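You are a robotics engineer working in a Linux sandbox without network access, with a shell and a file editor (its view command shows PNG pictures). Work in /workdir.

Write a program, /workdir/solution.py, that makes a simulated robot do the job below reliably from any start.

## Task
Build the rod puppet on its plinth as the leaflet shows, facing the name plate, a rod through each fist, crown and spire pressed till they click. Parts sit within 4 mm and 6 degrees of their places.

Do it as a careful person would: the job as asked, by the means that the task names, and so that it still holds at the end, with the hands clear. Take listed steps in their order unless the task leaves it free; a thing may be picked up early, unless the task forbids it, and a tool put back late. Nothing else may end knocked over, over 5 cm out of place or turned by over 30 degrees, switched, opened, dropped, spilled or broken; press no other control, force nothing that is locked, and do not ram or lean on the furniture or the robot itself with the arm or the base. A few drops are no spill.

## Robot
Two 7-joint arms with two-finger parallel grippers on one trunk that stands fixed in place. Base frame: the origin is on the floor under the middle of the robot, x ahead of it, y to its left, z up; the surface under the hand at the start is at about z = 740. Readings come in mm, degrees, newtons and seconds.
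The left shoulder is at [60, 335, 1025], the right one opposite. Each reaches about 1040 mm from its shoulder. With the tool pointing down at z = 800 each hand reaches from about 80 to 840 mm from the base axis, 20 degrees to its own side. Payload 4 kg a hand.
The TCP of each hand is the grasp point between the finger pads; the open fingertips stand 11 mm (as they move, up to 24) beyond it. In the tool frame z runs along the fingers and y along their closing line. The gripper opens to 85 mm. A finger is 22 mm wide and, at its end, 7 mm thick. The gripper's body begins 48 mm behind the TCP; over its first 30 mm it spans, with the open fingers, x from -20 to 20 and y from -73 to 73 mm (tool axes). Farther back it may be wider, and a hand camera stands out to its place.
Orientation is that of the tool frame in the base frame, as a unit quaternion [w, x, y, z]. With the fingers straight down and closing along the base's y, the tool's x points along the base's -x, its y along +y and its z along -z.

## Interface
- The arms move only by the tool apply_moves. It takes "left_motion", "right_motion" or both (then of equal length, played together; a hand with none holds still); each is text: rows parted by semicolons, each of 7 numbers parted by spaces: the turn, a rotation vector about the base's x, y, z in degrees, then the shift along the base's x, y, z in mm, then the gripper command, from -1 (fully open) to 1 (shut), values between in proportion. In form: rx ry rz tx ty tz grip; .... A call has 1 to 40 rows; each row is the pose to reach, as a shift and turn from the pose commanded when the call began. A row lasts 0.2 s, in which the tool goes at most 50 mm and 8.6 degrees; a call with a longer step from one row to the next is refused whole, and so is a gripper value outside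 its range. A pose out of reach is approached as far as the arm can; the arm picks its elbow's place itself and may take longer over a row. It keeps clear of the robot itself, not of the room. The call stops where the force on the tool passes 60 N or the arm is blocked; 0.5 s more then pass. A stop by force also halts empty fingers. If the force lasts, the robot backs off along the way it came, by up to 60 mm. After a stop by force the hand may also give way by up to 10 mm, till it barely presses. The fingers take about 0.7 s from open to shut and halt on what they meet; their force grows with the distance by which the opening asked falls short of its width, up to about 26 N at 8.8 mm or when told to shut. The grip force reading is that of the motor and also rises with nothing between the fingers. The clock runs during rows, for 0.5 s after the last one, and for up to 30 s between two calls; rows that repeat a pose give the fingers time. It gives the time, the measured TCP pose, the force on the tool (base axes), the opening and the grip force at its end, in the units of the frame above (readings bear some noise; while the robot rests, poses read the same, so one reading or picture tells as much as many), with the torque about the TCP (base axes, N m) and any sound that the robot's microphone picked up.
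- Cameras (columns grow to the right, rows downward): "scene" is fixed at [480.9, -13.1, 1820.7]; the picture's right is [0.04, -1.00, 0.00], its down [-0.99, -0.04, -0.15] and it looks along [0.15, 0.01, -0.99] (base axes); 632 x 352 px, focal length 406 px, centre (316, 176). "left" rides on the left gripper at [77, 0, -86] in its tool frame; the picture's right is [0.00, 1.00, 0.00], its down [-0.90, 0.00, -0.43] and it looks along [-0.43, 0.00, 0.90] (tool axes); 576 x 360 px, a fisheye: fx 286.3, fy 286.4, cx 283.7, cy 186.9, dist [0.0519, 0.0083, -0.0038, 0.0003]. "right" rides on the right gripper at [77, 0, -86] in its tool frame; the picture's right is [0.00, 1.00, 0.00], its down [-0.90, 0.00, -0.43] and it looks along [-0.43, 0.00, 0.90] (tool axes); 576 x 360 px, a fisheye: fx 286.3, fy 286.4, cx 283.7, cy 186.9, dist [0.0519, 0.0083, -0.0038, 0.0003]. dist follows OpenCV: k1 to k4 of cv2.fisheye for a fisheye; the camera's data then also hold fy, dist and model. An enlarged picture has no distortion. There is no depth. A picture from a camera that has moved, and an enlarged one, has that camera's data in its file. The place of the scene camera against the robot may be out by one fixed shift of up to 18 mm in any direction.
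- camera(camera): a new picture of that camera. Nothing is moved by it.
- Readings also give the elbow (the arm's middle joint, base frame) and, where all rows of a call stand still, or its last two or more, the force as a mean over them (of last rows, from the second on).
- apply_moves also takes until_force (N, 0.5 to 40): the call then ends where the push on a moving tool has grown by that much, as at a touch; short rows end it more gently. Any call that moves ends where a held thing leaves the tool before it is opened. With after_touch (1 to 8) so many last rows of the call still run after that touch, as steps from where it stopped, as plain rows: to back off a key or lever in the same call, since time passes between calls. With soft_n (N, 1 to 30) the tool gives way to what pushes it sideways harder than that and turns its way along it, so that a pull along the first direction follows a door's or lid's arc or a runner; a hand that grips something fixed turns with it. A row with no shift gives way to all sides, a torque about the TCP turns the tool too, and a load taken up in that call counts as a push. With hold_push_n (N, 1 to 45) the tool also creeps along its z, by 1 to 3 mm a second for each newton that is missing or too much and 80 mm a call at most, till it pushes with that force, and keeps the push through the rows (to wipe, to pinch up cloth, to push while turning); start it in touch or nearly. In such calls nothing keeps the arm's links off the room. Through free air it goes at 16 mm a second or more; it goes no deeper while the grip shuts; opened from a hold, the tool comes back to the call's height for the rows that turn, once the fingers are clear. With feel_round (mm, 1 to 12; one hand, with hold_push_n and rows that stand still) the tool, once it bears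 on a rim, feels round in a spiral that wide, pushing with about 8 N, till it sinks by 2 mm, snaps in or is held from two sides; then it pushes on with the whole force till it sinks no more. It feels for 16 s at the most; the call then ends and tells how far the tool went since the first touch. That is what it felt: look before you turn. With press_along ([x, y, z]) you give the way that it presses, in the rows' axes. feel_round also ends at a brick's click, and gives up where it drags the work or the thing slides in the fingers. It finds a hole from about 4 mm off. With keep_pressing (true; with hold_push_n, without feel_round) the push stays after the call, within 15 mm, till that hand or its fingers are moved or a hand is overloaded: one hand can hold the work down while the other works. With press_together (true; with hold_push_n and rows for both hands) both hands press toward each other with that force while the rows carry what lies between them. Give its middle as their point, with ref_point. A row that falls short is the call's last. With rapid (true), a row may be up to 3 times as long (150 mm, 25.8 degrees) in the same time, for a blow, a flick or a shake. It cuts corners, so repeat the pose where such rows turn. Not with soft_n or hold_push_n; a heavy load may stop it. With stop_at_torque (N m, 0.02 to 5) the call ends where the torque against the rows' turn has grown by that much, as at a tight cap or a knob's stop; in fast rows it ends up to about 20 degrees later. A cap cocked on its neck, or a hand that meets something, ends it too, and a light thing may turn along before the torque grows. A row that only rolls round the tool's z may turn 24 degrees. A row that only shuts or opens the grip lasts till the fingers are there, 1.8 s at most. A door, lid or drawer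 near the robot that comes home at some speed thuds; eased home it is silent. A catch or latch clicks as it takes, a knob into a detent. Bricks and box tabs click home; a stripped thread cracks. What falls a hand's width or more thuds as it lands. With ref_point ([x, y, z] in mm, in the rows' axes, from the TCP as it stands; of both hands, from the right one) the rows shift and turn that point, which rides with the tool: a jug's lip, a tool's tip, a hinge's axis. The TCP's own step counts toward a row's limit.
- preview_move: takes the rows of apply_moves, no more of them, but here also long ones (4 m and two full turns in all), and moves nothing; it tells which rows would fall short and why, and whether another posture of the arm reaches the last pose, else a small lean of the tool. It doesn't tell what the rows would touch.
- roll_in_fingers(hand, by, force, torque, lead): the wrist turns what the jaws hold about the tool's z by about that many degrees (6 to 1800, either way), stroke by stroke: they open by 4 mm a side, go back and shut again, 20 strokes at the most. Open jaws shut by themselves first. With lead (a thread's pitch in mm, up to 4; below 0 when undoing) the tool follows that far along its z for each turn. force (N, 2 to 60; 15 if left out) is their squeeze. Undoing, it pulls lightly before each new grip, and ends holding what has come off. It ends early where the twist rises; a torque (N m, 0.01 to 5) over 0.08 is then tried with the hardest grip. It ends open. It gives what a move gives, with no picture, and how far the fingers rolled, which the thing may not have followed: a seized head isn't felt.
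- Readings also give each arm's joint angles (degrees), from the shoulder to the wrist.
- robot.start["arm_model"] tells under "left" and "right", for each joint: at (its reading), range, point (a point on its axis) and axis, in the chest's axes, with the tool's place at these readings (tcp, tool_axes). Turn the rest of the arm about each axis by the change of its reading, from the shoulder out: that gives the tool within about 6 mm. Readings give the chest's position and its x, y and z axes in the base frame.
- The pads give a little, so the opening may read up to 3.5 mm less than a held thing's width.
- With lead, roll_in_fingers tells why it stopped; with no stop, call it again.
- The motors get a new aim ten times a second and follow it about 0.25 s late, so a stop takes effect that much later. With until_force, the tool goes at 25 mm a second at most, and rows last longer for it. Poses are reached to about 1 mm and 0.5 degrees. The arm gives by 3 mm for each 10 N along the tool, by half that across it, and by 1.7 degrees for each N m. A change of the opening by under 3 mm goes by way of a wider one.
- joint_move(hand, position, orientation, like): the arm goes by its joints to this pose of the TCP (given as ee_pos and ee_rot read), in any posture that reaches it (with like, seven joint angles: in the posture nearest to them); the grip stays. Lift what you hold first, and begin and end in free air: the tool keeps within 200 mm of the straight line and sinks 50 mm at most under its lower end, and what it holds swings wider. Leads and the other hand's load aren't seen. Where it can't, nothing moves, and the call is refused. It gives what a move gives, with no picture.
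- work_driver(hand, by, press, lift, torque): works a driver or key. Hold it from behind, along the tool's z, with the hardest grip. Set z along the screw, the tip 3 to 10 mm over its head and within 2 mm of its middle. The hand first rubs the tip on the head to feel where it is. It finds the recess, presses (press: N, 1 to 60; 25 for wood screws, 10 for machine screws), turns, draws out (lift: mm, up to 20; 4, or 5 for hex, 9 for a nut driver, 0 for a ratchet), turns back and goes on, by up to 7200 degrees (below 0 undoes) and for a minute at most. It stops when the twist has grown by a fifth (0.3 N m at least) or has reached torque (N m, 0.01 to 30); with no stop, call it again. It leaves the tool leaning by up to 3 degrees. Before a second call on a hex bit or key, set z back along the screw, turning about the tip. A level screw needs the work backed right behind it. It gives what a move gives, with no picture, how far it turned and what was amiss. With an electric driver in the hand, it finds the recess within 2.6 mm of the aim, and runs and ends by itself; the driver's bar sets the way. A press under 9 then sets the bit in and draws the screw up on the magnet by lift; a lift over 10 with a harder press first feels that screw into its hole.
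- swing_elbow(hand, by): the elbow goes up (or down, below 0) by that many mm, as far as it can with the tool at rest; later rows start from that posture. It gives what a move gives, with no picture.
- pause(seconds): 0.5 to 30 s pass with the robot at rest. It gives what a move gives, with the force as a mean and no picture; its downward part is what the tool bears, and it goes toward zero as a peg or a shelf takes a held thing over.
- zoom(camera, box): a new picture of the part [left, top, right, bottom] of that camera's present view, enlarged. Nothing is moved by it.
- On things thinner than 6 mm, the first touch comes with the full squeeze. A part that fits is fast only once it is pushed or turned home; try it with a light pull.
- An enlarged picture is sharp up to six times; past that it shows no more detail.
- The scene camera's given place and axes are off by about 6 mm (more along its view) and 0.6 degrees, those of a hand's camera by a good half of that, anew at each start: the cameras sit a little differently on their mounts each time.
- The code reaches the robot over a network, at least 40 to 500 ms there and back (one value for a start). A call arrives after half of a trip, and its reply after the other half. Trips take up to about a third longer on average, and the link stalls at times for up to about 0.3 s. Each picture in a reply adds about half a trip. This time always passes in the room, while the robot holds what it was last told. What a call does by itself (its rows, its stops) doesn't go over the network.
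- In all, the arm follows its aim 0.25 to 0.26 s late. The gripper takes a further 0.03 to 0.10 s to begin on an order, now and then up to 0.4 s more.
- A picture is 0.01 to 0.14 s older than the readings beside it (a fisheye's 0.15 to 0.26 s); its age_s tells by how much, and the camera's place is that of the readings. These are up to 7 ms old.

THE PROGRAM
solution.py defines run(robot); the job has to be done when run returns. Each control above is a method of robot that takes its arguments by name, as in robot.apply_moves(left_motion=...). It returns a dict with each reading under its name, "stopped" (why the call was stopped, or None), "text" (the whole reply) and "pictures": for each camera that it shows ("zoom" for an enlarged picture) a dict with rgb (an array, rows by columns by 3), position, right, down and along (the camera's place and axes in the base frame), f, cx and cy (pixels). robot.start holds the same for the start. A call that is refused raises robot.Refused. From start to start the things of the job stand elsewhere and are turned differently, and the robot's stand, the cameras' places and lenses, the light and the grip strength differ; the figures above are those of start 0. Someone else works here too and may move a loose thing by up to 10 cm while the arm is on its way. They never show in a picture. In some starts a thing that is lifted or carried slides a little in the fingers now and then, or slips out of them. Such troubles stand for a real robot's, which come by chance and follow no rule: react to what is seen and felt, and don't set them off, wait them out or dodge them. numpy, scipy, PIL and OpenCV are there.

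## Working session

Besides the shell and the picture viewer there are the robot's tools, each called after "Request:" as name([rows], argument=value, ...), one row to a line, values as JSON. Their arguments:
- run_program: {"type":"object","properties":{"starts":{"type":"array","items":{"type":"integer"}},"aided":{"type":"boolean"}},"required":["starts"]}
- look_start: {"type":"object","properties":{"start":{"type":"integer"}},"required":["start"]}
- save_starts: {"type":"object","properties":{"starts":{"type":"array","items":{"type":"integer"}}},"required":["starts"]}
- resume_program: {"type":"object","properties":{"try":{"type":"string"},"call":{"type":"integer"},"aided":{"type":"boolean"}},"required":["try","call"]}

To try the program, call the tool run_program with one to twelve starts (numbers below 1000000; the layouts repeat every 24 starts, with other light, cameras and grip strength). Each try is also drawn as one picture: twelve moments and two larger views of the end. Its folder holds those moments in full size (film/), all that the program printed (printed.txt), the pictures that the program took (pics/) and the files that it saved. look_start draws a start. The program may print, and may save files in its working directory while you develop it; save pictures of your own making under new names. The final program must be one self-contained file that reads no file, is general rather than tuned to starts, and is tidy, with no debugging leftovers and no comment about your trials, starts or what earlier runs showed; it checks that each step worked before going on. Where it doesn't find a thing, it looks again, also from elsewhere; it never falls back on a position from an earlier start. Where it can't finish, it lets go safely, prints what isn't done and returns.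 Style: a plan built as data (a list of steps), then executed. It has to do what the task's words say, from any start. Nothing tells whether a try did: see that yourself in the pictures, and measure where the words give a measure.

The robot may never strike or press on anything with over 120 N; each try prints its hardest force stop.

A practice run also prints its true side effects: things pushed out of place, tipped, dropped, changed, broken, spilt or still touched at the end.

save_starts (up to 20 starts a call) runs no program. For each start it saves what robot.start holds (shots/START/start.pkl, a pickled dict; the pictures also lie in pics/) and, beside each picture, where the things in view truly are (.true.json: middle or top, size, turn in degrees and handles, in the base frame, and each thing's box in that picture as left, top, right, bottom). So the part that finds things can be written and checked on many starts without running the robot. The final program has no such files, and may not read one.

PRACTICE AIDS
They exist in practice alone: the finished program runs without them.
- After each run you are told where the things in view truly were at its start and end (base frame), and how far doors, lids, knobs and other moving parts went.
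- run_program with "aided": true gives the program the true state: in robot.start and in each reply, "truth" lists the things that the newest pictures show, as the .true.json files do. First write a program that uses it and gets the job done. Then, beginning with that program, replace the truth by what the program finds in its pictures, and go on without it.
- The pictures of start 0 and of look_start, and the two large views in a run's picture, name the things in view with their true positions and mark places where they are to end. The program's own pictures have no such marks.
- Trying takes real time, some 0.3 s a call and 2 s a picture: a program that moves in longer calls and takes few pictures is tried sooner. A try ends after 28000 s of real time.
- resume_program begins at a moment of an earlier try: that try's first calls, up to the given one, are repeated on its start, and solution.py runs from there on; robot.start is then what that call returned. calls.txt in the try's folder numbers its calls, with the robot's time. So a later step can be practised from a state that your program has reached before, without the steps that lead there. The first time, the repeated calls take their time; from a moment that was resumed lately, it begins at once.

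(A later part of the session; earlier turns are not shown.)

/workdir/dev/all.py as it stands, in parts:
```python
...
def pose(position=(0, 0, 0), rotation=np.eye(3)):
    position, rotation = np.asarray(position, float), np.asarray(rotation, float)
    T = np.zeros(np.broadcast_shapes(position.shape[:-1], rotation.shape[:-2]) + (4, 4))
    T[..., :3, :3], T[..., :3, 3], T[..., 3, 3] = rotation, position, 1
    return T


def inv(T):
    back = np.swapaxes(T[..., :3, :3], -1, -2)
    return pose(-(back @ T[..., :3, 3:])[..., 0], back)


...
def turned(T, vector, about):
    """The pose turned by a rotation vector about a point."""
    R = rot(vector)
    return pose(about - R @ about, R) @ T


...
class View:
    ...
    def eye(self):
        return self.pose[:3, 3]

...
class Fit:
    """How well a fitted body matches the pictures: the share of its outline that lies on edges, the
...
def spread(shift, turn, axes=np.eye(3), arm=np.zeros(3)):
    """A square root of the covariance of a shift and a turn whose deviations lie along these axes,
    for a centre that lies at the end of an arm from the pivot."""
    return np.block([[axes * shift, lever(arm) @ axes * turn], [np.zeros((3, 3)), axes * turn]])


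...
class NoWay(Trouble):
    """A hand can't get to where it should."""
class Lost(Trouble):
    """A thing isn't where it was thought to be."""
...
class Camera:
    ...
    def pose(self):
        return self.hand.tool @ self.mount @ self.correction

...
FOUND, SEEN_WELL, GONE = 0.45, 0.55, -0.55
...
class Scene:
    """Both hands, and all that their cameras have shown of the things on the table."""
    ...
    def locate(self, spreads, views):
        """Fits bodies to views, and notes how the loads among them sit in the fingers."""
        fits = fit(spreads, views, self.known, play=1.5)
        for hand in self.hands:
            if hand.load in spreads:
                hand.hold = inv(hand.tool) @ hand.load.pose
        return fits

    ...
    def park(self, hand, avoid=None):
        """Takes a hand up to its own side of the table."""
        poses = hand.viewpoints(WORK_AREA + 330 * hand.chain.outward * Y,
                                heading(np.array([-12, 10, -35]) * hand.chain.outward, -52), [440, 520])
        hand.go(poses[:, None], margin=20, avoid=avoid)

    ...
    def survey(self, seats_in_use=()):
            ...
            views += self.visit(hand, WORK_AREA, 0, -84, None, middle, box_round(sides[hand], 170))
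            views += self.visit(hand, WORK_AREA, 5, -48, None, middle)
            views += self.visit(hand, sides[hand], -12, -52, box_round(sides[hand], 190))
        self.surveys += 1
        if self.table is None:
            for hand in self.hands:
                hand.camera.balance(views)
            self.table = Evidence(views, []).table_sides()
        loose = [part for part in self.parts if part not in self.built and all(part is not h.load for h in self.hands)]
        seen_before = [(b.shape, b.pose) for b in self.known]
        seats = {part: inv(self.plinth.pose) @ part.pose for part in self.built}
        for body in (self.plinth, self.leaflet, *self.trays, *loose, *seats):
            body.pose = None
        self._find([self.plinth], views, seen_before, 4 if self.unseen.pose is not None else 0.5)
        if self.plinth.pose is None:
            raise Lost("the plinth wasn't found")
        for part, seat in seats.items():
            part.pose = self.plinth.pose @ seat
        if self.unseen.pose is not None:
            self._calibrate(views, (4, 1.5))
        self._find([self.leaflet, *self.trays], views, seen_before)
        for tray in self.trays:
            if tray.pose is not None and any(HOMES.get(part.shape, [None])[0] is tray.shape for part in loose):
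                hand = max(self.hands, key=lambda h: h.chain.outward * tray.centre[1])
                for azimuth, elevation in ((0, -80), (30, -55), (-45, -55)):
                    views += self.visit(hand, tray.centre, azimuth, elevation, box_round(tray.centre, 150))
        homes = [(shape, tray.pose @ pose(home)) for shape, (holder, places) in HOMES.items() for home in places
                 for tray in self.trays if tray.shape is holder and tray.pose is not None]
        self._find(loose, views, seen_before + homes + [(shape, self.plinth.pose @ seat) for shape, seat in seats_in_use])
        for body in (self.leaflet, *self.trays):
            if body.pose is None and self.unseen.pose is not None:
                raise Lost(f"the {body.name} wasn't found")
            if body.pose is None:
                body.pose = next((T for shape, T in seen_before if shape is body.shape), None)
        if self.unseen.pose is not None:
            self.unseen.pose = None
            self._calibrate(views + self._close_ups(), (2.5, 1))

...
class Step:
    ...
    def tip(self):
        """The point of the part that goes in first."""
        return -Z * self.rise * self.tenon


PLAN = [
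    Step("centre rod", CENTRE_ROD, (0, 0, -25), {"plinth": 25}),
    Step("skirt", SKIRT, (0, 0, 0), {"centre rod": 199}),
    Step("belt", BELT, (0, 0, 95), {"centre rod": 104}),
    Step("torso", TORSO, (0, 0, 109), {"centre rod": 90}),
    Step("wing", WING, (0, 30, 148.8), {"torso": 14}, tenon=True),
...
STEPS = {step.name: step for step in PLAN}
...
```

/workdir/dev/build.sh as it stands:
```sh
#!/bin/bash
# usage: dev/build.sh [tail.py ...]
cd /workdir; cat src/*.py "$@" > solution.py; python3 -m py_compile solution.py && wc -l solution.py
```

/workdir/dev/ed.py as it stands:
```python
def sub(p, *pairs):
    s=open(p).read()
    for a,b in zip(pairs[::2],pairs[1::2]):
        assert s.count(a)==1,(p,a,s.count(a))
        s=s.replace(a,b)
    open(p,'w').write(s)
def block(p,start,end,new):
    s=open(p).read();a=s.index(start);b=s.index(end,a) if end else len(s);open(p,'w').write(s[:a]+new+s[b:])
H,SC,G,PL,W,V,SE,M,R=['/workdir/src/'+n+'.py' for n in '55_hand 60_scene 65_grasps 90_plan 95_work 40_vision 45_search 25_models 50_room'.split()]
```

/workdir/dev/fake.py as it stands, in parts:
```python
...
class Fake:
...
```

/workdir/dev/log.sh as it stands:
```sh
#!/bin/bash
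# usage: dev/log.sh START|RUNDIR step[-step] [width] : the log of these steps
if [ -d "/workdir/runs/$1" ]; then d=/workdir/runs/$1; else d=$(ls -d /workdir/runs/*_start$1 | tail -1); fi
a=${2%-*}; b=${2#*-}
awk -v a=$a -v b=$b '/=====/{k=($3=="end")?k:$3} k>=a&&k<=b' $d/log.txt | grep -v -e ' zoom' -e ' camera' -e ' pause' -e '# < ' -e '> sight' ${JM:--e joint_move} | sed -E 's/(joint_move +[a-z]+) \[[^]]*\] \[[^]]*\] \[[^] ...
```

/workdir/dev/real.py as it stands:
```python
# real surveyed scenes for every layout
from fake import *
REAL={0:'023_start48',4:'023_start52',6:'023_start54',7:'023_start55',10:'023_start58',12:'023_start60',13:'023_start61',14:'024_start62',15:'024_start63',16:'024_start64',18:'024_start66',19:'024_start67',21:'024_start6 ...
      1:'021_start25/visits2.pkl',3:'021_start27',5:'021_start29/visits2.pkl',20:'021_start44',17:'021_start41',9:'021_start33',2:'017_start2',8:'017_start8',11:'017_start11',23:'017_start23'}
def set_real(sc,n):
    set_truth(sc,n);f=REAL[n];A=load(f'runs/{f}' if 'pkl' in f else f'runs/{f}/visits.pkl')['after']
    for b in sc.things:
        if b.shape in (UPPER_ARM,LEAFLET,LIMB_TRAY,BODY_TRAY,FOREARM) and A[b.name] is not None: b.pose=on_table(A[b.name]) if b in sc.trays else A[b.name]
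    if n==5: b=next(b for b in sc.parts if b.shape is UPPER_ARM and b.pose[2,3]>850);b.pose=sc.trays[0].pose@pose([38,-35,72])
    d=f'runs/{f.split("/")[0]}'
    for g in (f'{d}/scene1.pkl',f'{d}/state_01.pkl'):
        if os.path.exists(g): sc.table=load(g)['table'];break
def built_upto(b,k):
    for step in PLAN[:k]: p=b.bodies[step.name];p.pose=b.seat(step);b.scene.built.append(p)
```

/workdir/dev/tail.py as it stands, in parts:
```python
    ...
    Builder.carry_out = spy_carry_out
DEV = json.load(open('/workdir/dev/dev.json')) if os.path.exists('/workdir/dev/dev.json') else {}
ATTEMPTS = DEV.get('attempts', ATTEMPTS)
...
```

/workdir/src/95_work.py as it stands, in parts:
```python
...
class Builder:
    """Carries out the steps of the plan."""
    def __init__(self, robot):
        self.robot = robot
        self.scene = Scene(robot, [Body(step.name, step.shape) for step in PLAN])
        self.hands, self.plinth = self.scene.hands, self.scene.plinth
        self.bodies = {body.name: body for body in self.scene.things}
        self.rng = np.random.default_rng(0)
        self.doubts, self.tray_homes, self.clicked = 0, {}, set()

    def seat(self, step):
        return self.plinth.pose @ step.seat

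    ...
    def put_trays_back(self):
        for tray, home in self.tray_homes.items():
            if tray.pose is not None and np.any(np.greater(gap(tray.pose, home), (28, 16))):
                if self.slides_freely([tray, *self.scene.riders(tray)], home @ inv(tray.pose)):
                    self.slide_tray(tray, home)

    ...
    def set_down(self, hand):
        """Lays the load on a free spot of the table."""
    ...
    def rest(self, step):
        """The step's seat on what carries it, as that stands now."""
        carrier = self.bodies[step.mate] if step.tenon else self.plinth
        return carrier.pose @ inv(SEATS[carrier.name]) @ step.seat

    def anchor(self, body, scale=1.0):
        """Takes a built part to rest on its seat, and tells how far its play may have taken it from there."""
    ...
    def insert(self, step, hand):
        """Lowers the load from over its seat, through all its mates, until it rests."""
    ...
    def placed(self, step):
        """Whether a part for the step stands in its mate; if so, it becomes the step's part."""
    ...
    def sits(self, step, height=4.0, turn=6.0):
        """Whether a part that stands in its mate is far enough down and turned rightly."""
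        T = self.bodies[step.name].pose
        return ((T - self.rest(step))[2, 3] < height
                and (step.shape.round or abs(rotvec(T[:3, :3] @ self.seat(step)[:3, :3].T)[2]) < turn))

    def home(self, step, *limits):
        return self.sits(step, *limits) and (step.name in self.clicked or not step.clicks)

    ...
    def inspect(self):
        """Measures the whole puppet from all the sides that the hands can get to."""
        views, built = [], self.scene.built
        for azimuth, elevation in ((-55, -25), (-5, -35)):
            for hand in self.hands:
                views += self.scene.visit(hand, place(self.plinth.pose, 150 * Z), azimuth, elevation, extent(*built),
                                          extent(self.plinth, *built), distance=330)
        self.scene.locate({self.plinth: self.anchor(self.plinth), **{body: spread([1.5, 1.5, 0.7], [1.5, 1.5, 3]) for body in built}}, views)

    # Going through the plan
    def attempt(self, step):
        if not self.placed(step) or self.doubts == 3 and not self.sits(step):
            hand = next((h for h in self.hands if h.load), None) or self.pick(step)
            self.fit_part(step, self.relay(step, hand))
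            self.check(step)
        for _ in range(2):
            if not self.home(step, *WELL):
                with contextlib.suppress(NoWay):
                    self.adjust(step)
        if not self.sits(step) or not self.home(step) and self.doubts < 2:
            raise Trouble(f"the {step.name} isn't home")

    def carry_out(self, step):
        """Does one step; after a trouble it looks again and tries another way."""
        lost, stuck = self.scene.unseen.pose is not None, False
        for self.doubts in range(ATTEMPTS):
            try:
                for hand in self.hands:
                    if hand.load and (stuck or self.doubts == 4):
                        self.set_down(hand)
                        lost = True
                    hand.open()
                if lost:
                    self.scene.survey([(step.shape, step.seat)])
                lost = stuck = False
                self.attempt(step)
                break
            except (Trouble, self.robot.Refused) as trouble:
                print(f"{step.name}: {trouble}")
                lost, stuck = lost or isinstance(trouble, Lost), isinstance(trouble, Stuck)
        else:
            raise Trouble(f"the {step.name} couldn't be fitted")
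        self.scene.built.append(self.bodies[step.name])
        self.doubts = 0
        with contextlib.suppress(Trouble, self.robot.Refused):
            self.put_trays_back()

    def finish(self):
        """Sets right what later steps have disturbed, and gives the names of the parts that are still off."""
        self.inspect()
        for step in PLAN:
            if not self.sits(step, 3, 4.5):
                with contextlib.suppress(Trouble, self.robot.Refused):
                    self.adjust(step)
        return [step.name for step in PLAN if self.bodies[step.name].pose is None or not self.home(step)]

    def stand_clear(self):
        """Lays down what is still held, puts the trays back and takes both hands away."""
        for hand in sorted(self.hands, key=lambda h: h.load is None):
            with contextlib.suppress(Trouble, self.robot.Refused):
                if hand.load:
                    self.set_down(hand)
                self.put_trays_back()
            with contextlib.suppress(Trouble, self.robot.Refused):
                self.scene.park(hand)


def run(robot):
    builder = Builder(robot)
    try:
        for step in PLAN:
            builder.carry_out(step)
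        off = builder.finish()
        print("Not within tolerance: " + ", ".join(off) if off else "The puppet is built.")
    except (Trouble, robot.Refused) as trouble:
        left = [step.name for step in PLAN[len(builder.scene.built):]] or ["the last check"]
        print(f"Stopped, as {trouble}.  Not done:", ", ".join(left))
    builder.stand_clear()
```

```bash
cd /workdir; cat > /tmp/e1.py <<'EOF'
import sys; sys.path.insert(0,'/workdir/dev')
from ed import *
sub(W,
'''        T = self.bodies[step.name].pose
        return ((T - self.rest(step))[2, 3] < height
''','''        T = self.bodies[step.name].pose
        return (T is not None and self.bodies[step.mate].pose is not None and (T - self.rest(step))[2, 3] < height
''',
'''        """Measures the whole puppet from all the sides that the hands can get to."""
''','''        """Measures the whole puppet from all the sides that the hands can get to, and forgets the
        parts that aren't there.  The centre rod is hidden by then."""
''',
'''        self.scene.locate({self.plinth: self.anchor(self.plinth), **{body: spread([1.5, 1.5, 0.7], [1.5, 1.5, 3]) for body in built}}, views)
''','''        spreads = {body: spread([1.5, 1.5, 0.7], [1.5, 1.5, 3]) for body in built[1:]}
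        fits = self.scene.locate({self.plinth: self.anchor(self.plinth), **spreads}, views)
        for body in spreads:
            if fits[body].match < FOUND and fits[body].length > 300:
                body.pose = None
''',
'''        if not self.placed(step) or self.doubts == 3 and not self.sits(step):
            hand =''','''        if not self.placed(step) or self.doubts == 3 and not self.sits(step):
            built = [body.name for body in (self.plinth, *self.scene.built) if body.pose is not None]
            if not set(step.through) <= set(built) or any(STEPS[name].covers(step) for name in built[1:]):
                raise NoWay(f"the seat of the {step.name} isn't ready for it")
            hand =''',
'''            except (Trouble, self.robot.Refused) as trouble:
                print(f"{step.name}: {trouble}")
                lost, stuck = lost or isinstance(trouble, Lost), isinstance(trouble, Stuck)
''','''            except self.setbacks as trouble:
                print(f"{step.name}: {trouble}")
                lost, stuck = lost or isinstance(trouble, Lost), isinstance(trouble, Stuck)
''',
'''        self.doubts = 0
        with contextlib.suppress(Trouble, self.robot.Refused):
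''','''        self.doubts = 0
        with contextlib.suppress(*self.setbacks):
''',
'''        self.robot = robot
        self.scene = Scene(robot, [Body''','''        self.setbacks = Trouble, robot.Refused, ValueError
        self.scene = Scene(robot, [Body''')
block(W,'    def finish(self):',None,'''    def finish(self):
        """Looks the puppet over, and does those steps again whose parts have moved since."""
        self.inspect()
        for step in PLAN:
            if not self.sits(step, 3, 4.5):
                self.scene.built = [body for body in self.scene.built if body.name != step.name]
                with contextlib.suppress(Trouble):
                    self.carry_out(step)

    def undone(self):
        return [step.name for step in PLAN if self.bodies[step.name] not in self.scene.built or not self.home(step)]

    def stand_clear(self):
        """Lays down what is still held, puts the trays back and takes both hands away."""
        for hand in self.hands * 3:
            with contextlib.suppress(*self.setbacks):
                if hand.load:
                    self.set_down(hand)
        with contextlib.suppress(*self.setbacks):
            self.put_trays_back()
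        for hand in self.hands * 2:
            with contextlib.suppress(*self.setbacks):
                self.scene.park(hand)


def run(robot):
    builder = Builder(robot)
    try:
        for step in PLAN:
            builder.carry_out(step)
        builder.finish()
    except builder.setbacks as trouble:
        print(f"Stopped, as {trouble}.")
    finally:
        builder.stand_clear()
    undone = builder.undone()
    print("Not done: " + ", ".join(undone) if undone else "The puppet is built.")
''')
sub(PL,'''        return -Z * self.rise * self.tenon
''','''        return -Z * self.rise * self.tenon

    def covers(self, other):
        """Whether this part, once fitted, bars the other's way to its seat."""
        stacked = self.mate == other.mate == "centre rod" and self.position[2] > other.position[2]
        return stacked or other.name in self.through
''')
sub(SC,'''        seats = {part: inv(self.plinth.pose) @ part.pose for part in self.built}
''','''        seats = {part: inv(self.plinth.pose) @ part.pose for part in self.built}
''','''        loose = [part for part in self.parts if part not in self.built and''','''        self.built = [part for part in self.built if part.pose is not None]
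        loose = [part for part in self.parts if part not in self.built and''')
EOF
python3 /tmp/e1.py; grep -n 'self.robot' src/95_work.py; grep -n "b.robot\|builder.robot" dev/*.py | head; sed -n 1,200p src/45_search.py
```

```text
# ------------------------------------------------------------------------------------ finding things

UPRIGHT, ANY_WAY = np.array([1, 1, 0.05, 0.02, 0.02, 1]), np.ones(6)
DIRECTIONS = heading(137.508 * np.arange(80), np.degrees(np.arcsin(np.linspace(-0.99, 0.99, 80))))
SPOTS = np.stack(np.meshgrid(np.arange(300, 1100, 6.0), np.arange(-800, 700, 6.0), 0), -1)[:, :, 0]


@lru_cache(maxsize=None)
def aspects(shape):
    """Points on a shape and, in turns, points just off it; their colours; and how much each counts from
    each direction: the former where they show, the latter where they lie beside the outline."""
    points, normals, colours = (v[:300] for v in shape.surface)
    body, far = Body("", shape, np.eye(4)), 20 * shape.radius
    halo = points + unit(normals + unit(points - shape.centre)) * (4 + 0.05 * shape.radius)
    weight = np.mean(colours[:, None] == colours, 1) ** -0.4 * np.where(colours == WOOD, 0.3, 1)
    weights = np.zeros((len(points), 2, len(DIRECTIONS)), np.float32)
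    for k, direction in enumerate(DIRECTIONS):
        lifted = points + 1.5 * shape.cell * normals
        shows = (normals @ direction > 0.25) & ~hidden(lifted, far * direction, [body], ())
        beside = ~hidden(halo - 2 * shape.radius * direction, far * direction, [body], (), 2.5)
        weights[:, :, k] = np.c_[shows, beside] * weight[:, None] / weight.mean()
    return np.stack([points, halo], 1).reshape(-1, 3), np.repeat(colours, 2), weights.reshape(-1, len(DIRECTIONS))


@lru_cache(maxsize=None)
def rests(shape):
    """Rotations in which a shape may come to lie on a table, the likely ones more often."""
    hull, weight = ConvexHull(shape.cloud), shape.surface[0].mean(0)
    downs = Rotation.random(300, np.random.default_rng(0)).apply(Z)
    for _ in range(40):
        downs = downs[:, None] + 0.06 * np.vstack([np.zeros(3), DIRECTIONS[::6]])
        heights = (unit(downs) @ (hull.points[hull.vertices] - weight).T).max(-1)
        downs = unit(downs[np.arange(len(downs)), heights.argmin(1)])
    return rot([swing(down, -Z) for down in downs])


def showing(views, body, most=None):
    """The views that show a body, the sharpest first."""
    def sharpness(view):
        pixels = view.project(place(body.pose, body.shape.surface[0][:40]))
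        seen = np.mean(sample(view.colours, pixels) > 0)
        return seen * (seen > 0.3) * view.lens["f"] / norm(body.centre - view.eye)

    return [view for view in sorted(views, key=sharpness, reverse=True)[:most] if sharpness(view) > 0]


@dataclass(order=True)
class Find:
    """A pose for a body, with how well its edges and its colours match the pictures there."""
    quality: float = 0.0
    match: float = 0.0
    colour: float = -0.3
    pose: np.ndarray = field(default=None, compare=False)

    @property
    def sure(self):
        return self.match > 0.72 and self.quality > 0.53


class Evidence:
    """The colours in some views, less those that the known bodies account for."""

    def __init__(self, views, known, table=None):
        self.views, self.known, self.table = views, known, table
        self.maps = [view.colours_without(known) for view in views]

    def _shown(self, points):
        """For each view: the sets of points that lie near its frame, and the colours there."""
        for view, image in zip(self.views, self.maps):
            rows = np.flatnonzero(view.holds(view.project(points[:, 0]), -view.size[0] / 4))
            if len(rows):
                yield view, rows, sample(image, view.project(points[rows]))

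    def votes(self, points, colour):
        """From -1 to 1, how far the views agree that the points have this colour."""
        total, count = np.zeros((2, len(points)))
        for _, rows, shown in self._shown(points[:, None]):
            total[rows] += 2 * (shown[:, 0] & colour > 0) - 1.0 * (shown[:, 0] > 0)
            count[rows] += shown[:, 0] > 0
        return total / (count + 0.7)

    def agreement(self, shape, poses, count=120):
        """From -1 to 1, how far the views show the shape's colours at these poses, and not round them."""
        points, colours, weights = (v[:2 * count] for v in aspects(shape))
        sums = np.zeros((4, len(poses)))
        for view, rows, shown in self._shown(place(poses, points).astype(np.float32)):
            sight = place(inv(poses[rows]), view.eye) - shape.centre
            counted = weights.T[(sight @ DIRECTIONS.T).argmax(1)] * (shown > 0)
            own = counted * (shown & colours > 0)
            sums[:, rows] += [own[:, ::2].sum(1), counted[:, ::2].sum(1), own[:, 1::2].sum(1), counted[:, 1::2].sum(1)]
        return (2 * sums[0] - sums[1]) / (sums[1] + 0.15 * count) - 0.8 * (sums[2] + 0.5) / (sums[3] + 2)

    def table_sides(self):
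        """The lines that bound the table top, as outward normals and offsets."""
        blue = self.votes(SPOTS.reshape(-1, 3) + Z * TABLE_Z, BLUE).reshape(SPOTS.shape[:2]) > 0.5
        patches = ndimage.label(ndimage.binary_opening(blue, np.ones((4, 4))))[0]
        sizes = np.bincount(patches.ravel(), blue.ravel() & (patches.ravel() > 0))
        return ConvexHull(SPOTS[sizes[patches] > 0.15 * sizes.max(), :2]).equations

    def overhang(self, points):
        return np.max(points[..., :2] @ self.table[:, :2].T + self.table[:, 2], -1)

    def misfit(self, shape, poses):
        """A measure of how far the poses lie off the table, or within it or a known body."""
        points = place(poses, shape.surface[0][:30])
        depth = np.maximum(TABLE_Z - points[..., 2], -clearance(points[..., None, :], self.known, 0.0, False))
        return np.clip(depth / 3 - 1, 0, 2).mean(1) + np.clip(self.overhang(points.mean(1)) / 50, 0, None)

    def guesses(self, shape, upright):
        """Poses on the table that put the shape's most telling colour where the pictures show it."""
        rng = np.random.default_rng(0)
        spots, floors = SPOTS[self.overhang(SPOTS) < 10], [TABLE_Z] + [TABLE_Z + TRAY_HEIGHT] * (shape.cell == 1)
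        points, normals, colours = shape.surface
        colour = min((c for c in np.unique(colours) if np.mean(colours == c) > 0.06),
                     key=lambda c: [bool(c & common) for common in (WOOD, WHITE, CANE, BROWN, BLACK, GOLD, RED)])
        marks = (points - 2 * normals)[colours == colour][:500]
        if upright:
            turns = rot(Z * rng.uniform(0, 360, (1500, 1)))
        else:
            turns = np.concatenate([rot(Z * rng.uniform(0, 360, (3000, 1))) @ np.tile(rests(shape), (10, 1, 1)),
                                    Rotation.random(3000, rng).as_matrix()])
        rises = np.percentile(marks[:, 2] - shape.low[2], [30, 85]) if upright else [6, 15, 30]
        anchors = np.vstack([spots + Z * (floor + rise) for floor in floors for rise in rises])
        anchors = anchors[clearance(anchors[:, None], self.known, 0.0, False) > -2]
        votes = self.votes(anchors, colour)
        anchors, votes = anchors[votes >= 0.6 * max(votes.max(), 0)], votes[votes >= 0.6 * max(votes.max(), 0)]
        if not len(anchors):
            return np.zeros((0, 4, 4))
        cell, crowd = np.unique(anchors[:, :2] // 40, axis=0, return_inverse=True, return_counts=True)[1:]
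        chance = (votes + 0.01) ** 2 / np.sqrt(crowd[cell.ravel()])
        anchors = anchors[rng.choice(len(anchors), len(turns), p=chance / chance.sum())]
        poses = pose(anchors - np.einsum("nij,nj->ni", turns, marks[rng.integers(len(marks), size=len(turns))]), turns)
        if upright:
            below = poses[:, None, :3, 3] * [1, 1, 0] + Z * (TABLE_Z + TRAY_HEIGHT / 2)
            poses[:, 2, 3] = np.where(clearance(below, self.known, 0.0, False) < 0, floors[-1], TABLE_Z) - shape.low[2]
        return poses

    def climb(self, shape, poses, freedom, reach=1.0):
        """The few distinct poses, bred from these, that agree best with the colours."""
        if not len(poses):
            return poses
        rng = np.random.default_rng(0)
        scale = reach * freedom * np.repeat([3 + 0.1 * shape.radius, 14], 3)
        for count, keep, jitter in ((25, 50, 1), (45, 30, 0.7), (70, 16, 0.45), (100, 8, 0.25), (160, 3, 0)):
            order = np.argsort(self.misfit(shape, poses) - self.agreement(shape, poses, count))[:600]
            marks, best = place(poses[order], shape.landmarks), []
            while len(order) and len(best) < keep:
                best.append(order[0])
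                far = norm(marks - marks[0], axis=-1).mean(1) > 2 + 0.15 * shape.radius
                order, marks = order[far], marks[far]
            poses = parents = poses[best]
            if jitter:
                poses = np.repeat(parents, 400 // keep, 0)
                change = rng.normal(size=(len(poses), 6)) * scale * jitter * rng.uniform(0.3, 1, (len(poses), 1))
                centres, turn = place(poses, shape.centre), rot(change[:, 3:])
                moves = pose(centres + change[:, :3] - np.einsum("nij,nj->ni", turn, centres), turn)
                poses = np.concatenate([parents, moves @ poses])
        return poses

    def leads(self, shape, upright):
        """Sets of likely poses for a shape, each time from other parts of the table than before."""
        seeds = self.guesses(shape, upright)
        while len(poses := self.climb(shape, seeds, UPRIGHT if upright else ANY_WAY)):
            yield poses
            ways = norm(place(seeds, shape.centre)[:, None] - place(poses, shape.centre), axis=-1)
            seeds = seeds[ways.min(1) > 40 + shape.radius]

    def weigh(self, body, poses, root, play=0.5):
        """Fits a copy of the body from each of the poses, and gives the best outcome."""
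        trial, finds = Body(body.name, body.shape), [Find()]
        for trial.pose in poses:
            views = showing(self.views, trial, 5)
            if views and self.agreement(body.shape, trial.pose[None])[0] > max(f.colour for f in finds) - 0.15:
                match = fit({trial: root}, views, self.known, play)[trial].match
                colour = self.agreement(body.shape, trial.pose[None], 300)[0]
                finds.append(Find((match + colour / 2) / 1.5, match, colour, trial.pose))
        return max(finds)

    def polish(self, body, find, root, play=0.5):
        """Fits again, widely and then narrowly, for as long as that helps."""
        while find.quality and not find.sure:
            wide = self.weigh(body, [find.pose], 3 * root, play)
            again = max(wide, self.weigh(body, [wide.pose if wide.quality else find.pose], root, play))
            if again.quality < find.quality + 0.02:
                return max(find, again)
            find = again
        return find
```

```bash
cd /workdir; cat > /tmp/e1.py <<'EOF'
import sys; sys.path.insert(0,'/workdir/dev')
from ed import *
sub(SC,'''        seen_before = [(b.shape, b.pose) for b in self.known]
''','''        before = {body: body.pose for body in self.things}
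        seen_before = [(body.shape, body.pose) for body in self.known]
''','''        if self.plinth.pose is None:
            raise Lost("the plinth wasn't found")
''','''        if self.plinth.pose is None:
            for body in self.things:
                body.pose = before[body]
            raise Lost("the plinth wasn't found")
''','''                body.pose = next((T for shape, T in seen_before if shape is body.shape), None)
''','''                body.pose = before[body]
''')
EOF
python3 /tmp/e1.py; echo '{"attempts":5}' > dev/dev.json; dev/build.sh dev/tail.py; cat dev/lib.py | head -40
cat > dev/t30.py <<'EOF'
from real import *
import lib
robot=Fake(9);b=Builder(robot);sc=b.scene;set_real(sc,9)
sc.locate=lambda spreads,views:{x:Fit(0.1 if x.name in('spire','belt') else 1,400,np.eye(6),np.eye(6)*.1,x.centre) for x in spreads}
sc.missed=lambda *a:[];sc.pictures=lambda *a:[];sc.survey=lambda *a:None;sc.seek_load=lambda *a:None
for h in sc.hands: sc.park(h)
built_upto(b,15);b.clicked={'crown','spire'}
b.bodies['head'].pose=turned(b.bodies['head'].pose,Z*5,b.bodies['head'].pose[:3,3])
lib.ATTEMPTS=2
robot.grip=36
b.finish();b.stand_clear();print(b.undone())
EOF
python3 dev/t30.py
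```

```text
2658 solution.py
import os;os.environ["OMP_NUM_THREADS"]=os.environ["OPENBLAS_NUM_THREADS"]="1"
import glob,pickle,time,sys,json
sys.path.insert(0,'/workdir/dev')
from tile import tile
exec(compile(''.join(open(f).read() for f in sorted(glob.glob('/workdir/src/*.py'))),'/workdir/dev/all.py','exec'))
open('/workdir/dev/all.py','w').write(''.join(open(f).read() for f in sorted(glob.glob('/workdir/src/*.py'))))
def load(f): return pickle.load(open(sorted(glob.glob(f))[-1],'rb'))
def overlay(view,bodies,others=(),s=1,rot180=False,crop=None):
    im=cv2.resize(view.rgb,None,fx=s,fy=s,interpolation=cv2.INTER_CUBIC)
    for b in bodies:
        P=outline(b,view,[*bodies,*others],count=300)[0]
        if not len(P): continue
        for u,v in (view.project(P)+.5)*s-.5:
            if 0<=u<im.shape[1] and 0<=v<im.shape[0]: cv2.circle(im,(int(u*16),int(v*16)),14,(0,255,255),-1,cv2.LINE_AA,4)
    return np.ascontiguousarray(im[::-1,::-1]) if rot180 else im
class Cam0:
    def __init__(s,name,c=np.eye(4)): s.name=name;s.correction=c;s.hand=name!='scene'
def unpack(d,cams=None):
    p=dict(d['picture']);p['rgb']=cv2.imdecode(p['rgb'],1)
    c=cams[d['camera']] if cams else Cam0(d['camera'],d['correction'])
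    v=View(p,c,d['screens'].astype(float));v.tag=d.get('tag');v.truth=d.get('truth');v.d=d;return v
def survey(s):
    cams={n:Cam0(n) for n in('left','right','scene')}
    V=[unpack(d,cams) for d in load(f'runs/*_start{s}/survey.pkl')['views']]
    for c in cams.values(): Camera.balance(c,V)
    return V,cams

NAMES={'puppet plinth':'PLINTH','centre rod':'CENTRE_ROD','carved skirt':'SKIRT','carved belt':'BELT','painted torso':'TORSO','gilt back wing':'WING','gilt collar':'COLLAR','white-faced head':'HEAD','upper arm':'UPPER_ARM','forearm':'FOREARM','hand rod':'HAND_ROD','gilt crown':'CROWN','crown spire':'SPIRE'}
def true_list(V):
    seen={}
    for v in V:
        for x in v.truth or []:
            if x['name'] in NAMES: seen[x['name']+str(x['centre'])]=x
    return list(seen.values())
def true_body(x):
    S=globals()[NAMES[x['name']]];R=rot(Z*(x['yaw']+(0 if x['name']=='upper armX' else 0)))
    return Body(x['name'],S,pose(np.array(x['centre'])-R@S.centre,R))
SURV=[0,3,9,10,12,14,15,17,19]
np.set_printoptions(suppress=True,linewidth=200,precision=2)
def whiskers(view,bodies,others=(),s=2,gain=10,size=None,rot180=False,gam=.75):
belt: the seat of the belt isn't ready for it
belt: the seat of the belt isn't ready for it
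spire: the spire wasn't found
spire: the spire wasn't found
['belt', 'spire']
```

Request:
run_program(starts=[72,78,91,94,89,81], aided=true)

```text
start 72: the program ran to its end; ended at 2013 s after 1008 calls; force stops 0; side effects: none; picture: runs/025_start72/film.png
truly, at the start (base frame, mm): puppet plinth middle [740.0, -94.0, 755.0], turned -99.0 degrees; centre rod middle [861.0, 64.0, 872.0], turned -102.0 degrees; carved skirt middle [606.0, 44.0, 787.0], turned 106.0 degrees; carved belt middle [757.0, 372.0, 747.0], turned 163.0 degrees; painted torso middle [825.0, 220.0, 790.0], turned -102.0 degrees; gilt back wing middle [894.0, 210.0, 799.0], turned -102.0 degrees; gilt collar middle [539.0, -61.0, 746.0], turned -123.0 degrees; white-faced head middle [788.0, 121.0, 793.0], turned -102.0 degrees; upper arm middle [680.0, -445.0, 795.0], turned -79.0 degrees; forearm middle [578.0, -318.0, 776.0], turned -79.0 degrees; hand rod middle [668.0, -300.0, 860.0], turned -79.0 degrees; upper arm middle [614.0, -481.0, 768.0], turned 160.0 degrees; forearm middle [590.0, -377.0, 776.0], turned -78.0 degrees; hand rod middle [680.0, -364.0, 860.0], turned -79.0 degrees; gilt crown middle [521.0, -162.0, 760.0], turned 137.0 degrees; crown spire middle [597.0, -156.0, 756.0], turned 161.0 degrees
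truly, at the end (base frame, mm): puppet plinth middle [740.0, -94.0, 755.0], turned -99.0 degrees; centre rod middle [754.0, -96.0, 857.0], turned -111.0 degrees; carved skirt middle [754.0, -95.0, 817.0], turned 30.0 degrees; carved belt middle [754.0, -96.0, 872.0], turned 148.0 degrees; painted torso middle [765.0, -98.0, 909.0], turned -98.0 degrees; gilt back wing middle [784.0, -100.0, 958.0], turned -98.0 degrees; gilt collar middle [754.0, -96.0, 944.0], turned -9.0 degrees; white-faced head middle [754.0, 227.0, 758.0], turned -17.0 degrees; upper arm middle [747.0, -146.0, 915.0], turned -98.0 degrees; forearm middle [737.0, -22.0, 897.0], turned -98.0 degrees; hand rod middle [694.0, -159.0, 848.0], turned -55.0 degrees; upper arm middle [762.0, -47.0, 915.0], turned 82.0 degrees; forearm middle [716.0, -162.0, 898.0], turned -98.0 degrees; hand rod middle [715.0, -19.0, 848.0], turned -41.0 degrees; gilt crown middle [521.0, -162.0, 760.0], turned 137.0 degrees; crown spire middle [597.0, -156.0, 756.0], turned 161.0 degrees
head: the centre rod can't be made out
head: the centre rod can't be made out
head: the head slipped out of the fingers
head: the head wasn't found
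head: the head wasn't found
Stopped, as the head couldn't be fitted.
Not done: head, crown, spire

start 78: the program ran to its end; ended at 2197 s after 1076 calls; force stops 0; side effects: none; picture: runs/025_start78/film.png
truly, at the start (base frame, mm): puppet plinth middle [702.0, -56.0, 755.0], turned -94.0 degrees; centre rod middle [870.0, 165.0, 872.0], turned -74.0 degrees; carved skirt middle [541.0, 67.0, 787.0], turned -9.0 degrees; carved belt middle [518.0, 185.0, 747.0], turned 131.0 degrees; painted torso middle [763.0, 285.0, 790.0], turned -74.0 degrees; gilt back wing middle [828.0, 309.0, 799.0], turned -74.0 degrees; gilt collar middle [580.0, 265.0, 746.0], turned 139.0 degrees; white-faced head middle [778.0, 180.0, 793.0], turned -74.0 degrees; upper arm middle [695.0, -427.0, 795.0], turned -98.0 degrees; forearm middle [641.0, -274.0, 776.0], turned -98.0 degrees; hand rod middle [732.0, -286.0, 860.0], turned -98.0 degrees; upper arm middle [632.0, -417.0, 768.0], turned 139.0 degrees; forearm middle [633.0, -333.0, 776.0], turned -98.0 degrees; hand rod middle [723.0, -351.0, 860.0], turned -98.0 degrees; gilt crown middle [495.0, -186.0, 760.0], turned 133.0 degrees; crown spire middle [464.0, -224.0, 756.0], turned -153.0 degrees
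truly, at the end (base frame, mm): puppet plinth middle [702.0, -56.0, 755.0], turned -94.0 degrees; centre rod middle [716.0, -58.0, 857.0], turned -99.0 degrees; carved skirt middle [716.0, -58.0, 817.0], turned -59.0 degrees; carved belt middle [715.0, -57.0, 872.0], turned 175.0 degrees; painted torso middle [726.0, -59.0, 909.0], turned -95.0 degrees; gilt back wing middle [745.0, -61.0, 958.0], turned -96.0 degrees; gilt collar middle [715.0, -58.0, 944.0], turned -132.0 degrees; white-faced head middle [711.0, -58.0, 983.0], turned -95.0 degrees; upper arm middle [711.0, -108.0, 915.0], turned -95.0 degrees; forearm middle [681.0, -126.0, 898.0], turned -95.0 degrees; hand rod middle [660.0, -125.0, 848.0], turned -79.0 degrees; upper arm middle [720.0, -9.0, 915.0], turned 85.0 degrees; forearm middle [694.0, 15.0, 897.0], turned -95.0 degrees; hand rod middle [672.0, 18.0, 848.0], turned -78.0 degrees; gilt crown middle [715.0, -58.0, 1025.0], turned -119.0 degrees; crown spire middle [715.0, -58.0, 1052.0], turned 149.0 degrees
skirt: the skirt sticks above its seat
skirt: the skirt sticks above its seat
skirt: the skirt sticks above its seat
The puppet is built.

start 91: the program ran to its end; ended at 3287 s after 1529 calls; force stops 0; side effects: none; picture: runs/025_start91/film.png
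truly, at the start (base frame, mm): puppet plinth middle [702.0, -53.0, 755.0], turned -99.0 degrees; centre rod middle [845.0, 162.0, 872.0], turned -91.0 degrees; carved skirt middle [633.0, 137.0, 787.0], turned 9.0 degrees; carved belt middle [541.0, 40.0, 747.0], turned 7.0 degrees; painted torso middle [778.0, 308.0, 790.0], turned -91.0 degrees; gilt back wing middle [847.0, 312.0, 799.0], turned -91.0 degrees; gilt collar middle [563.0, 250.0, 746.0], turned 111.0 degrees; white-faced head middle [761.0, 204.0, 793.0], turned -91.0 degrees; upper arm middle [685.0, -370.0, 768.0], turned -78.0 degrees; forearm middle [641.0, -209.0, 776.0], turned -102.0 degrees; hand rod middle [730.0, -227.0, 860.0], turned -102.0 degrees; upper arm middle [594.0, -335.0, 768.0], turned -132.0 degrees; forearm middle [629.0, -268.0, 776.0], turned -102.0 degrees; hand rod middle [717.0, -291.0, 860.0], turned -102.0 degrees; gilt crown middle [521.0, -113.0, 760.0], turned -65.0 degrees; crown spire middle [494.0, -226.0, 756.0], turned -171.0 degrees
truly, at the end (base frame, mm): puppet plinth middle [702.0, -53.0, 755.0], turned -99.0 degrees; centre rod middle [716.0, -55.0, 857.0], turned -127.0 degrees; carved skirt middle [716.0, -54.0, 817.0], turned -84.0 degrees; carved belt middle [716.0, -55.0, 872.0], turned -21.0 degrees; painted torso middle [726.0, -56.0, 909.0], turned -96.0 degrees; gilt back wing middle [746.0, -58.0, 958.0], turned -96.0 degrees; gilt collar middle [715.0, -54.0, 944.0], turned 124.0 degrees; white-faced head middle [762.0, 207.0, 793.0], turned -92.0 degrees; upper arm middle [740.0, 37.0, 789.0], turned -73.0 degrees; forearm middle [680.0, -122.0, 898.0], turned -96.0 degrees; hand rod middle [731.0, -227.0, 860.0], turned -102.0 degrees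; upper arm middle [711.0, -104.0, 915.0], turned -96.0 degrees; forearm middle [722.0, 5.0, 783.0], turned 107.0 degrees; hand rod middle [717.0, -290.0, 860.0], turned -102.0 degrees; gilt crown middle [521.0, -113.0, 760.0], turned -65.0 degrees; crown spire middle [494.0, -226.0, 756.0], turned -171.0 degrees
skirt: the skirt isn't where it was
skirt: the skirt sticks above its seat
collar: the centre rod can't be made out
collar: the centre rod can't be made out
collar: the centre rod can't be made out
collar: the centre rod can't be made out
left upper arm: the fingers didn't close on the left upper arm
right upper arm: the right hand finds no clear way
right upper arm: the right hand finds no clear way
right upper arm: the right hand finds no clear way
right upper arm: the right hand finds no clear way
right forearm: the right forearm doesn't stand in its place
right forearm: no hand can get at the right forearm
right forearm: the right forearm wasn't found
right forearm: the right forearm wasn't found
right forearm: no hand can get at the right forearm
Stopped, as the right forearm couldn't be fitted.
Not done: right forearm, left hand rod, right hand rod, head, crown, spire

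start 94: the program ran to its end; ended at 2098 s after 1066 calls; force stops 0; side effects: none; picture: runs/025_start94/film.png
truly, at the start (base frame, mm): puppet plinth middle [702.0, -124.0, 755.0], turned -99.0 degrees; centre rod middle [771.0, 48.0, 872.0], turned -120.0 degrees; carved skirt middle [547.0, 83.0, 787.0], turned -90.0 degrees; carved belt middle [603.0, 172.0, 747.0], turned -143.0 degrees; painted torso middle [784.0, 208.0, 790.0], turned -120.0 degrees; gilt back wing middle [846.0, 178.0, 799.0], turned -120.0 degrees; gilt collar middle [658.0, 241.0, 746.0], turned -61.0 degrees; white-faced head middle [718.0, 125.0, 793.0], turned -120.0 degrees; upper arm middle [708.0, -487.0, 760.0], turned -134.0 degrees; forearm middle [673.0, -321.0, 776.0], turned -125.0 degrees; hand rod middle [747.0, -373.0, 860.0], turned -125.0 degrees; upper arm middle [585.0, -436.0, 795.0], turned -125.0 degrees; forearm middle [638.0, -370.0, 776.0], turned -125.0 degrees; hand rod middle [710.0, -426.0, 860.0], turned -125.0 degrees; gilt crown middle [489.0, -321.0, 760.0], turned 176.0 degrees; crown spire middle [557.0, -250.0, 756.0], turned 140.0 degrees
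truly, at the end (base frame, mm): puppet plinth middle [702.0, -124.0, 755.0], turned -99.0 degrees; centre rod middle [715.0, -126.0, 857.0], turned -111.0 degrees; carved skirt middle [715.0, -126.0, 817.0], turned -69.0 degrees; carved belt middle [715.0, -126.0, 872.0], turned -163.0 degrees; painted torso middle [726.0, -127.0, 909.0], turned -99.0 degrees; gilt back wing middle [745.0, -130.0, 958.0], turned -99.0 degrees; gilt collar middle [715.0, -125.0, 944.0], turned -143.0 degrees; white-faced head middle [712.0, -125.0, 983.0], turned -100.0 degrees; upper arm middle [724.0, -76.0, 915.0], turned 81.0 degrees; forearm middle [676.0, -190.0, 897.0], turned -99.0 degrees; hand rod middle [677.0, -47.0, 848.0], turned -99.0 degrees; upper arm middle [707.0, -174.0, 915.0], turned -99.0 degrees; forearm middle [699.0, -51.0, 897.0], turned -100.0 degrees; hand rod middle [655.0, -189.0, 848.0], turned -85.0 degrees; gilt crown middle [716.0, -125.0, 1025.0], turned -85.0 degrees; crown spire middle [716.0, -125.0, 1052.0], turned 12.0 degrees
centre rod: the fingers met something on their way to the centre rod
belt: the fingers didn't close on the belt
right upper arm: the right upper arm isn't where it was
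The puppet is built.

start 89: the program ran to its end; ended at 2603 s after 1081 calls; force stops 0; side effects: none; picture: runs/025_start89/film.png
truly, at the start (base frame, mm): puppet plinth middle [665.0, -60.0, 755.0], turned 64.0 degrees; centre rod middle [818.0, 166.0, 872.0], turned -74.0 degrees; carved skirt middle [537.0, 52.0, 787.0], turned -137.0 degrees; carved belt middle [607.0, 101.0, 747.0], turned 103.0 degrees; painted torso middle [712.0, 286.0, 790.0], turned -74.0 degrees; gilt back wing middle [777.0, 311.0, 799.0], turned -74.0 degrees; gilt collar middle [581.0, 178.0, 746.0], turned 136.0 degrees; white-faced head middle [727.0, 181.0, 793.0], turned -74.0 degrees; upper arm middle [725.0, -407.0, 768.0], turned -31.0 degrees; forearm middle [658.0, -311.0, 776.0], turned -90.0 degrees; hand rod middle [750.0, -310.0, 860.0], turned -90.0 degrees; upper arm middle [730.0, -469.0, 768.0], turned 148.0 degrees; forearm middle [633.0, -369.0, 766.0], turned -146.0 degrees; hand rod middle [750.0, -375.0, 860.0], turned -90.0 degrees; gilt crown middle [484.0, -283.0, 760.0], turned 75.0 degrees; crown spire middle [539.0, -160.0, 756.0], turned -123.0 degrees
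truly, at the end (base frame, mm): puppet plinth middle [666.0, -59.0, 755.0], turned 64.0 degrees; centre rod middle [654.0, -53.0, 857.0], turned -103.0 degrees; carved skirt middle [654.0, -53.0, 817.0], turned -168.0 degrees; carved belt middle [654.0, -52.0, 872.0], turned 46.0 degrees; painted torso middle [645.0, -48.0, 909.0], turned 65.0 degrees; gilt back wing middle [627.0, -41.0, 958.0], turned 65.0 degrees; gilt collar middle [654.0, -53.0, 944.0], turned -142.0 degrees; white-faced head middle [726.0, 182.0, 793.0], turned -74.0 degrees; upper arm middle [676.0, -8.0, 915.0], turned 65.0 degrees; forearm middle [780.0, -169.0, 746.0], turned -44.0 degrees; hand rod middle [752.0, -309.0, 860.0], turned -64.0 degrees; upper arm middle [633.0, -98.0, 915.0], turned -115.0 degrees; forearm middle [577.0, -436.0, 764.0], turned 95.0 degrees; hand rod middle [749.0, -374.0, 860.0], turned -88.0 degrees; gilt crown middle [484.0, -283.0, 760.0], turned 75.0 degrees; crown spire middle [539.0, -160.0, 756.0], turned -123.0 degrees
torso: the right hand finds no clear way
torso: the right hand finds no clear way
torso: the right hand finds no clear way
torso: the right hand finds no clear way
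collar: the right hand finds no clear way
collar: the right hand finds no clear way
collar: the right hand finds no clear way
left upper arm: the left hand finds no clear way
left upper arm: the left hand finds no clear way
left upper arm: the left hand finds no clear way
left upper arm: the left hand finds no clear way
right upper arm: the fingers didn't close on the right upper arm
right upper arm: the right upper arm can't be made out in the fingers
left forearm: the left forearm can't be made out
left forearm: neither hand can fit the left forearm as it is held
left forearm: the left forearm can't be made out
left forearm: the left forearm can't be made out
left forearm: the left forearm has turned in the fingers
Stopped, as the left forearm couldn't be fitted.
Not done: left forearm, right forearm, left hand rod, right hand rod, head, crown, spire

start 81: the program ran to its end; ended at 1940 s after 1069 calls; force stops 0; side effects: none; picture: runs/025_start81/film.png
truly, at the start (base frame, mm): puppet plinth middle [710.0, -63.0, 755.0], turned -100.0 degrees; centre rod middle [819.0, 116.0, 872.0], turned -103.0 degrees; carved skirt middle [608.0, 113.0, 787.0], turned -87.0 degrees; carved belt middle [514.0, -41.0, 747.0], turned -121.0 degrees; painted torso middle [785.0, 273.0, 790.0], turned -103.0 degrees; gilt back wing middle [853.0, 262.0, 799.0], turned -103.0 degrees; gilt collar middle [578.0, 297.0, 746.0], turned 46.0 degrees; white-faced head middle [746.0, 175.0, 793.0], turned -103.0 degrees; upper arm middle [760.0, -448.0, 795.0], turned -111.0 degrees; forearm middle [743.0, -286.0, 776.0], turned -111.0 degrees; hand rod middle [828.0, -319.0, 860.0], turned -111.0 degrees; upper arm middle [685.0, -419.0, 795.0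], turned -111.0 degrees; forearm middle [721.0, -342.0, 776.0], turned -111.0 degrees; hand rod middle [805.0, -379.0, 860.0], turned -111.0 degrees; gilt crown middle [483.0, -125.0, 760.0], turned 54.0 degrees; crown spire middle [547.0, -341.0, 756.0], turned 126.0 degrees
truly, at the end (base frame, mm): puppet plinth middle [710.0, -63.0, 755.0], turned -100.0 degrees; centre rod middle [724.0, -65.0, 857.0], turned -134.0 degrees; carved skirt middle [724.0, -65.0, 817.0], turned -103.0 degrees; carved belt middle [725.0, -65.0, 872.0], turned 178.0 degrees; painted torso middle [735.0, -67.0, 909.0], turned -99.0 degrees; gilt back wing middle [754.0, -70.0, 958.0], turned -99.0 degrees; gilt collar middle [724.0, -66.0, 944.0], turned 23.0 degrees; white-faced head middle [720.0, -65.0, 983.0], turned -102.0 degrees; upper arm middle [732.0, -16.0, 915.0], turned 81.0 degrees; forearm middle [686.0, -131.0, 898.0], turned -98.0 degrees; hand rod middle [687.0, 14.0, 848.0], turned -84.0 degrees; upper arm middle [718.0, -115.0, 915.0], turned -98.0 degrees; forearm middle [707.0, 9.0, 897.0], turned -99.0 degrees; hand rod middle [664.0, -129.0, 848.0], turned -85.0 degrees; gilt crown middle [724.0, -66.0, 1025.0], turned 91.0 degrees; crown spire middle [724.0, -66.0, 1052.0], turned 33.0 degrees
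collar: the collar isn't where it was
left forearm: the spire isn't where it was
The puppet is built.
```

```bash
cd /workdir; dev/log.sh 72 12 150 | head -90
```

```text
===== 12 head call 792 sim 1550 real 1719 cpu 364 mem 453
793 1555s mv R 2r 0 0 0 0 0 0 -1 -> [663.3,-8.6,992.1] [0.2,0.4,0.1] 85.3 
> pickings head
> watch right
look 68: head m=0.85 L=724 d=[-0.8 0 1.2] r=[-0.3 0.1 -0.5] E=[0.8 0.7 1 ] yaw-1 tilt 0/0
grasp at [0 -4 46] z=[-0 0.87 -0.5 ] y=[1 -0 0] w=39.2; world z=[0.84 -0.22 -0.5 ]
> grip left head
804 1578s mv L 5r -0.3 0.1 -0.5 20.3 -4.6 -11.4 -0.2 -> [754.8,133.5,826.3] [1,0.5,-0.9] 49.2 
805 1581s mv L 8r 0 0 0 26.8 -6.9 -16.2 -0.2 5 -> [782.1,126.4,811.7] [0.3,-0.2,-0.1] 49.2 
806 1582s mv L 6r 0 0 0 6.7 -1.4 -4.5 -0.2 5 -> [790,126.1,807.4] [-0.5,-0.3,-0.3] 49.2 
807 1584s mv L 2r 0 0 0 0 0 0 1 -> [789.5,125.9,807.8] [-0.1,-0.8,0.7] 38.2 
808 1587s mv L 12r 0 0 0 0 0 65 1 -> [789.1,125.7,872] [-0.6,-0.8,-0.3] 38.2 
> fit_part head left
> watch right
> enter head left centre rod
look 69: head m=0.83 L=1132 d=[0.8 0.3 1.3] r=[-1.1 1.5 1 ] E=[1.8 -0.8 1.9] yaw0 tilt 2/1
look 69: centre rod m=0.90 L=114 d=[0.6 1.9 0.1] r=[-0.9 0.3 -0 ] E=[2.2 3.4 -0.5] tilt 1/0
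look 69: plinth m=0.82 L=531 d=[-0.5 1.1 -0 ] r=[-0 -0 0] E=[1.2 2.7 -0.6] yaw0 tilt 0/0
doubt 2.27
818 1609s mv L 11r 1.3 -1.3 -1.1 0.3 3.5 -27 1 4 -> [753.2,-90.1,1026] [-0.4,0.4,0.3] 38.2 
look 70: head m=0.82 L=1116 d=[-0.2 0.4 0.3] r=[0.2 0.3 0.2] E=[1.6 -0.1 2.1] yaw+0 tilt 1/1
look 70: centre rod m=0.68 L=114 d=[-0.3 -1.8 -0.1] r=[0.9 -0.2 -0 ] E=[1.4 2.7 -0.8] tilt 0/0
doubt 1.93
> watch right
look 71: head m=0.79 L=2345 d=[0.5 0.9 -0.6] r=[0.2 0.1 0.4] E=[1.9 1.1 1.4] yaw+0 tilt 1/1
look 71: centre rod m=0.75 L=233 d=[-0.7 -1.5 0.1] r=[0.7 -0.4 0.1] E=[0.6 1.3 -0.5] tilt 1/0
look 71: plinth m=0.89 L=1530 d=[-0.5 -1.2 0.2] r=[-0 0 -0.1] E=[0.7 1.6 -0.4] yaw0 tilt 0/0
doubt 0.23
833 1634s mv L 6r -0.5 -0.7 -0.3 -3.4 -6.2 -6.8 1 4 -> [749,-96.1,1019.9] [0.6,-0.3,-0.6] 38.2 
834 1636s mv L 5r -0.2 0 -0.3 0.3 0 -3.4 1 4 -> [749.4,-95.7,1016.1] [-0.1,-0.4,0] 38.2 
836 1641s mv L 16r -0.2 0 0 0.1 -0.2 -8 1 4 -> [749.8,-95.7,1008.1] [-0.5,0.6,0.6] 38.2 
837 1642s mv L 3r 0.3 0.2 0.1 0.3 1 -6 1 4 -> [749.9,-94.5,1002] [-0.5,-0.1,0.2] 38.2 
> settle head left
838 1646s mv L 17r 0.2 0.2 0.2 0 -0.2 -10.9 1 4 -> [750.1,-95.3,997.4] [-0.1,1,0.1] 38.2 TOUCH 14
look 72: head m=0.81 L=1145 d=[-0.8 0.6 0.1] r=[0.2 0.4 0.3] E=[1.2 1.1 2 ] yaw+1 tilt 1/1
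look 72: centre rod m=0.49 L=102 d=[-5 -2.7 -0.2] r=[1.4 -2.5 -0.3] E=[-4.9 -2.5 -0.5] tilt 3/0
look 72: plinth m=0.96 L=963 d=[0.8 -0.8 0.3] r=[-0 0 -0.1] E=[1.5 0.8 -0 ] yaw0 tilt 0/0
!! sight Lost the centre rod can't be made out
845 1658s mv L 13r 0 0 0 0 0 55.7 1 10 -> [750.4,-93.7,1052.5] [0.4,0.4,-1] 38.2 
surveyed; missing: []
> fit_part head left
> watch right
> enter head left centre rod
SLID [-0.1 -0.6 -0.7] 7 deg
look 73: head m=0.82 L=1117 d=[-0.4 -0.1 -0.1] r=[-0.3 0.7 2.3] E=[0.9 1.2 0.8] yaw+0 tilt 6/6
look 73: centre rod m=0.37 L=148 d=[3.8 -2.6 0.2] r=[1.2 1.9 1.2] E=[-0.9 -5.5 -1.3] tilt 3/0
!! sight Lost the centre rod can't be made out
899 1776s mv L 2r 0 0 0 0 0 0 1 10 -> [751.2,-95.3,1052.1] [-0.1,-0.6,-0.3] 38 
surveyed; missing: ['head']
910 1804s mv L 2r 0 0 0 0 0 0 -1 -> [609.5,195.6,1034.4] [0,-0.2,0.7] 85.1 
surveyed; missing: ['head']
> pickings head
!! pickings Lost the head wasn't found
surveyed; missing: ['head']
> pickings head
!! pickings Lost the head wasn't found
===== end call 1008 sim 2013 real 2259 cpu 466 mem 453
```

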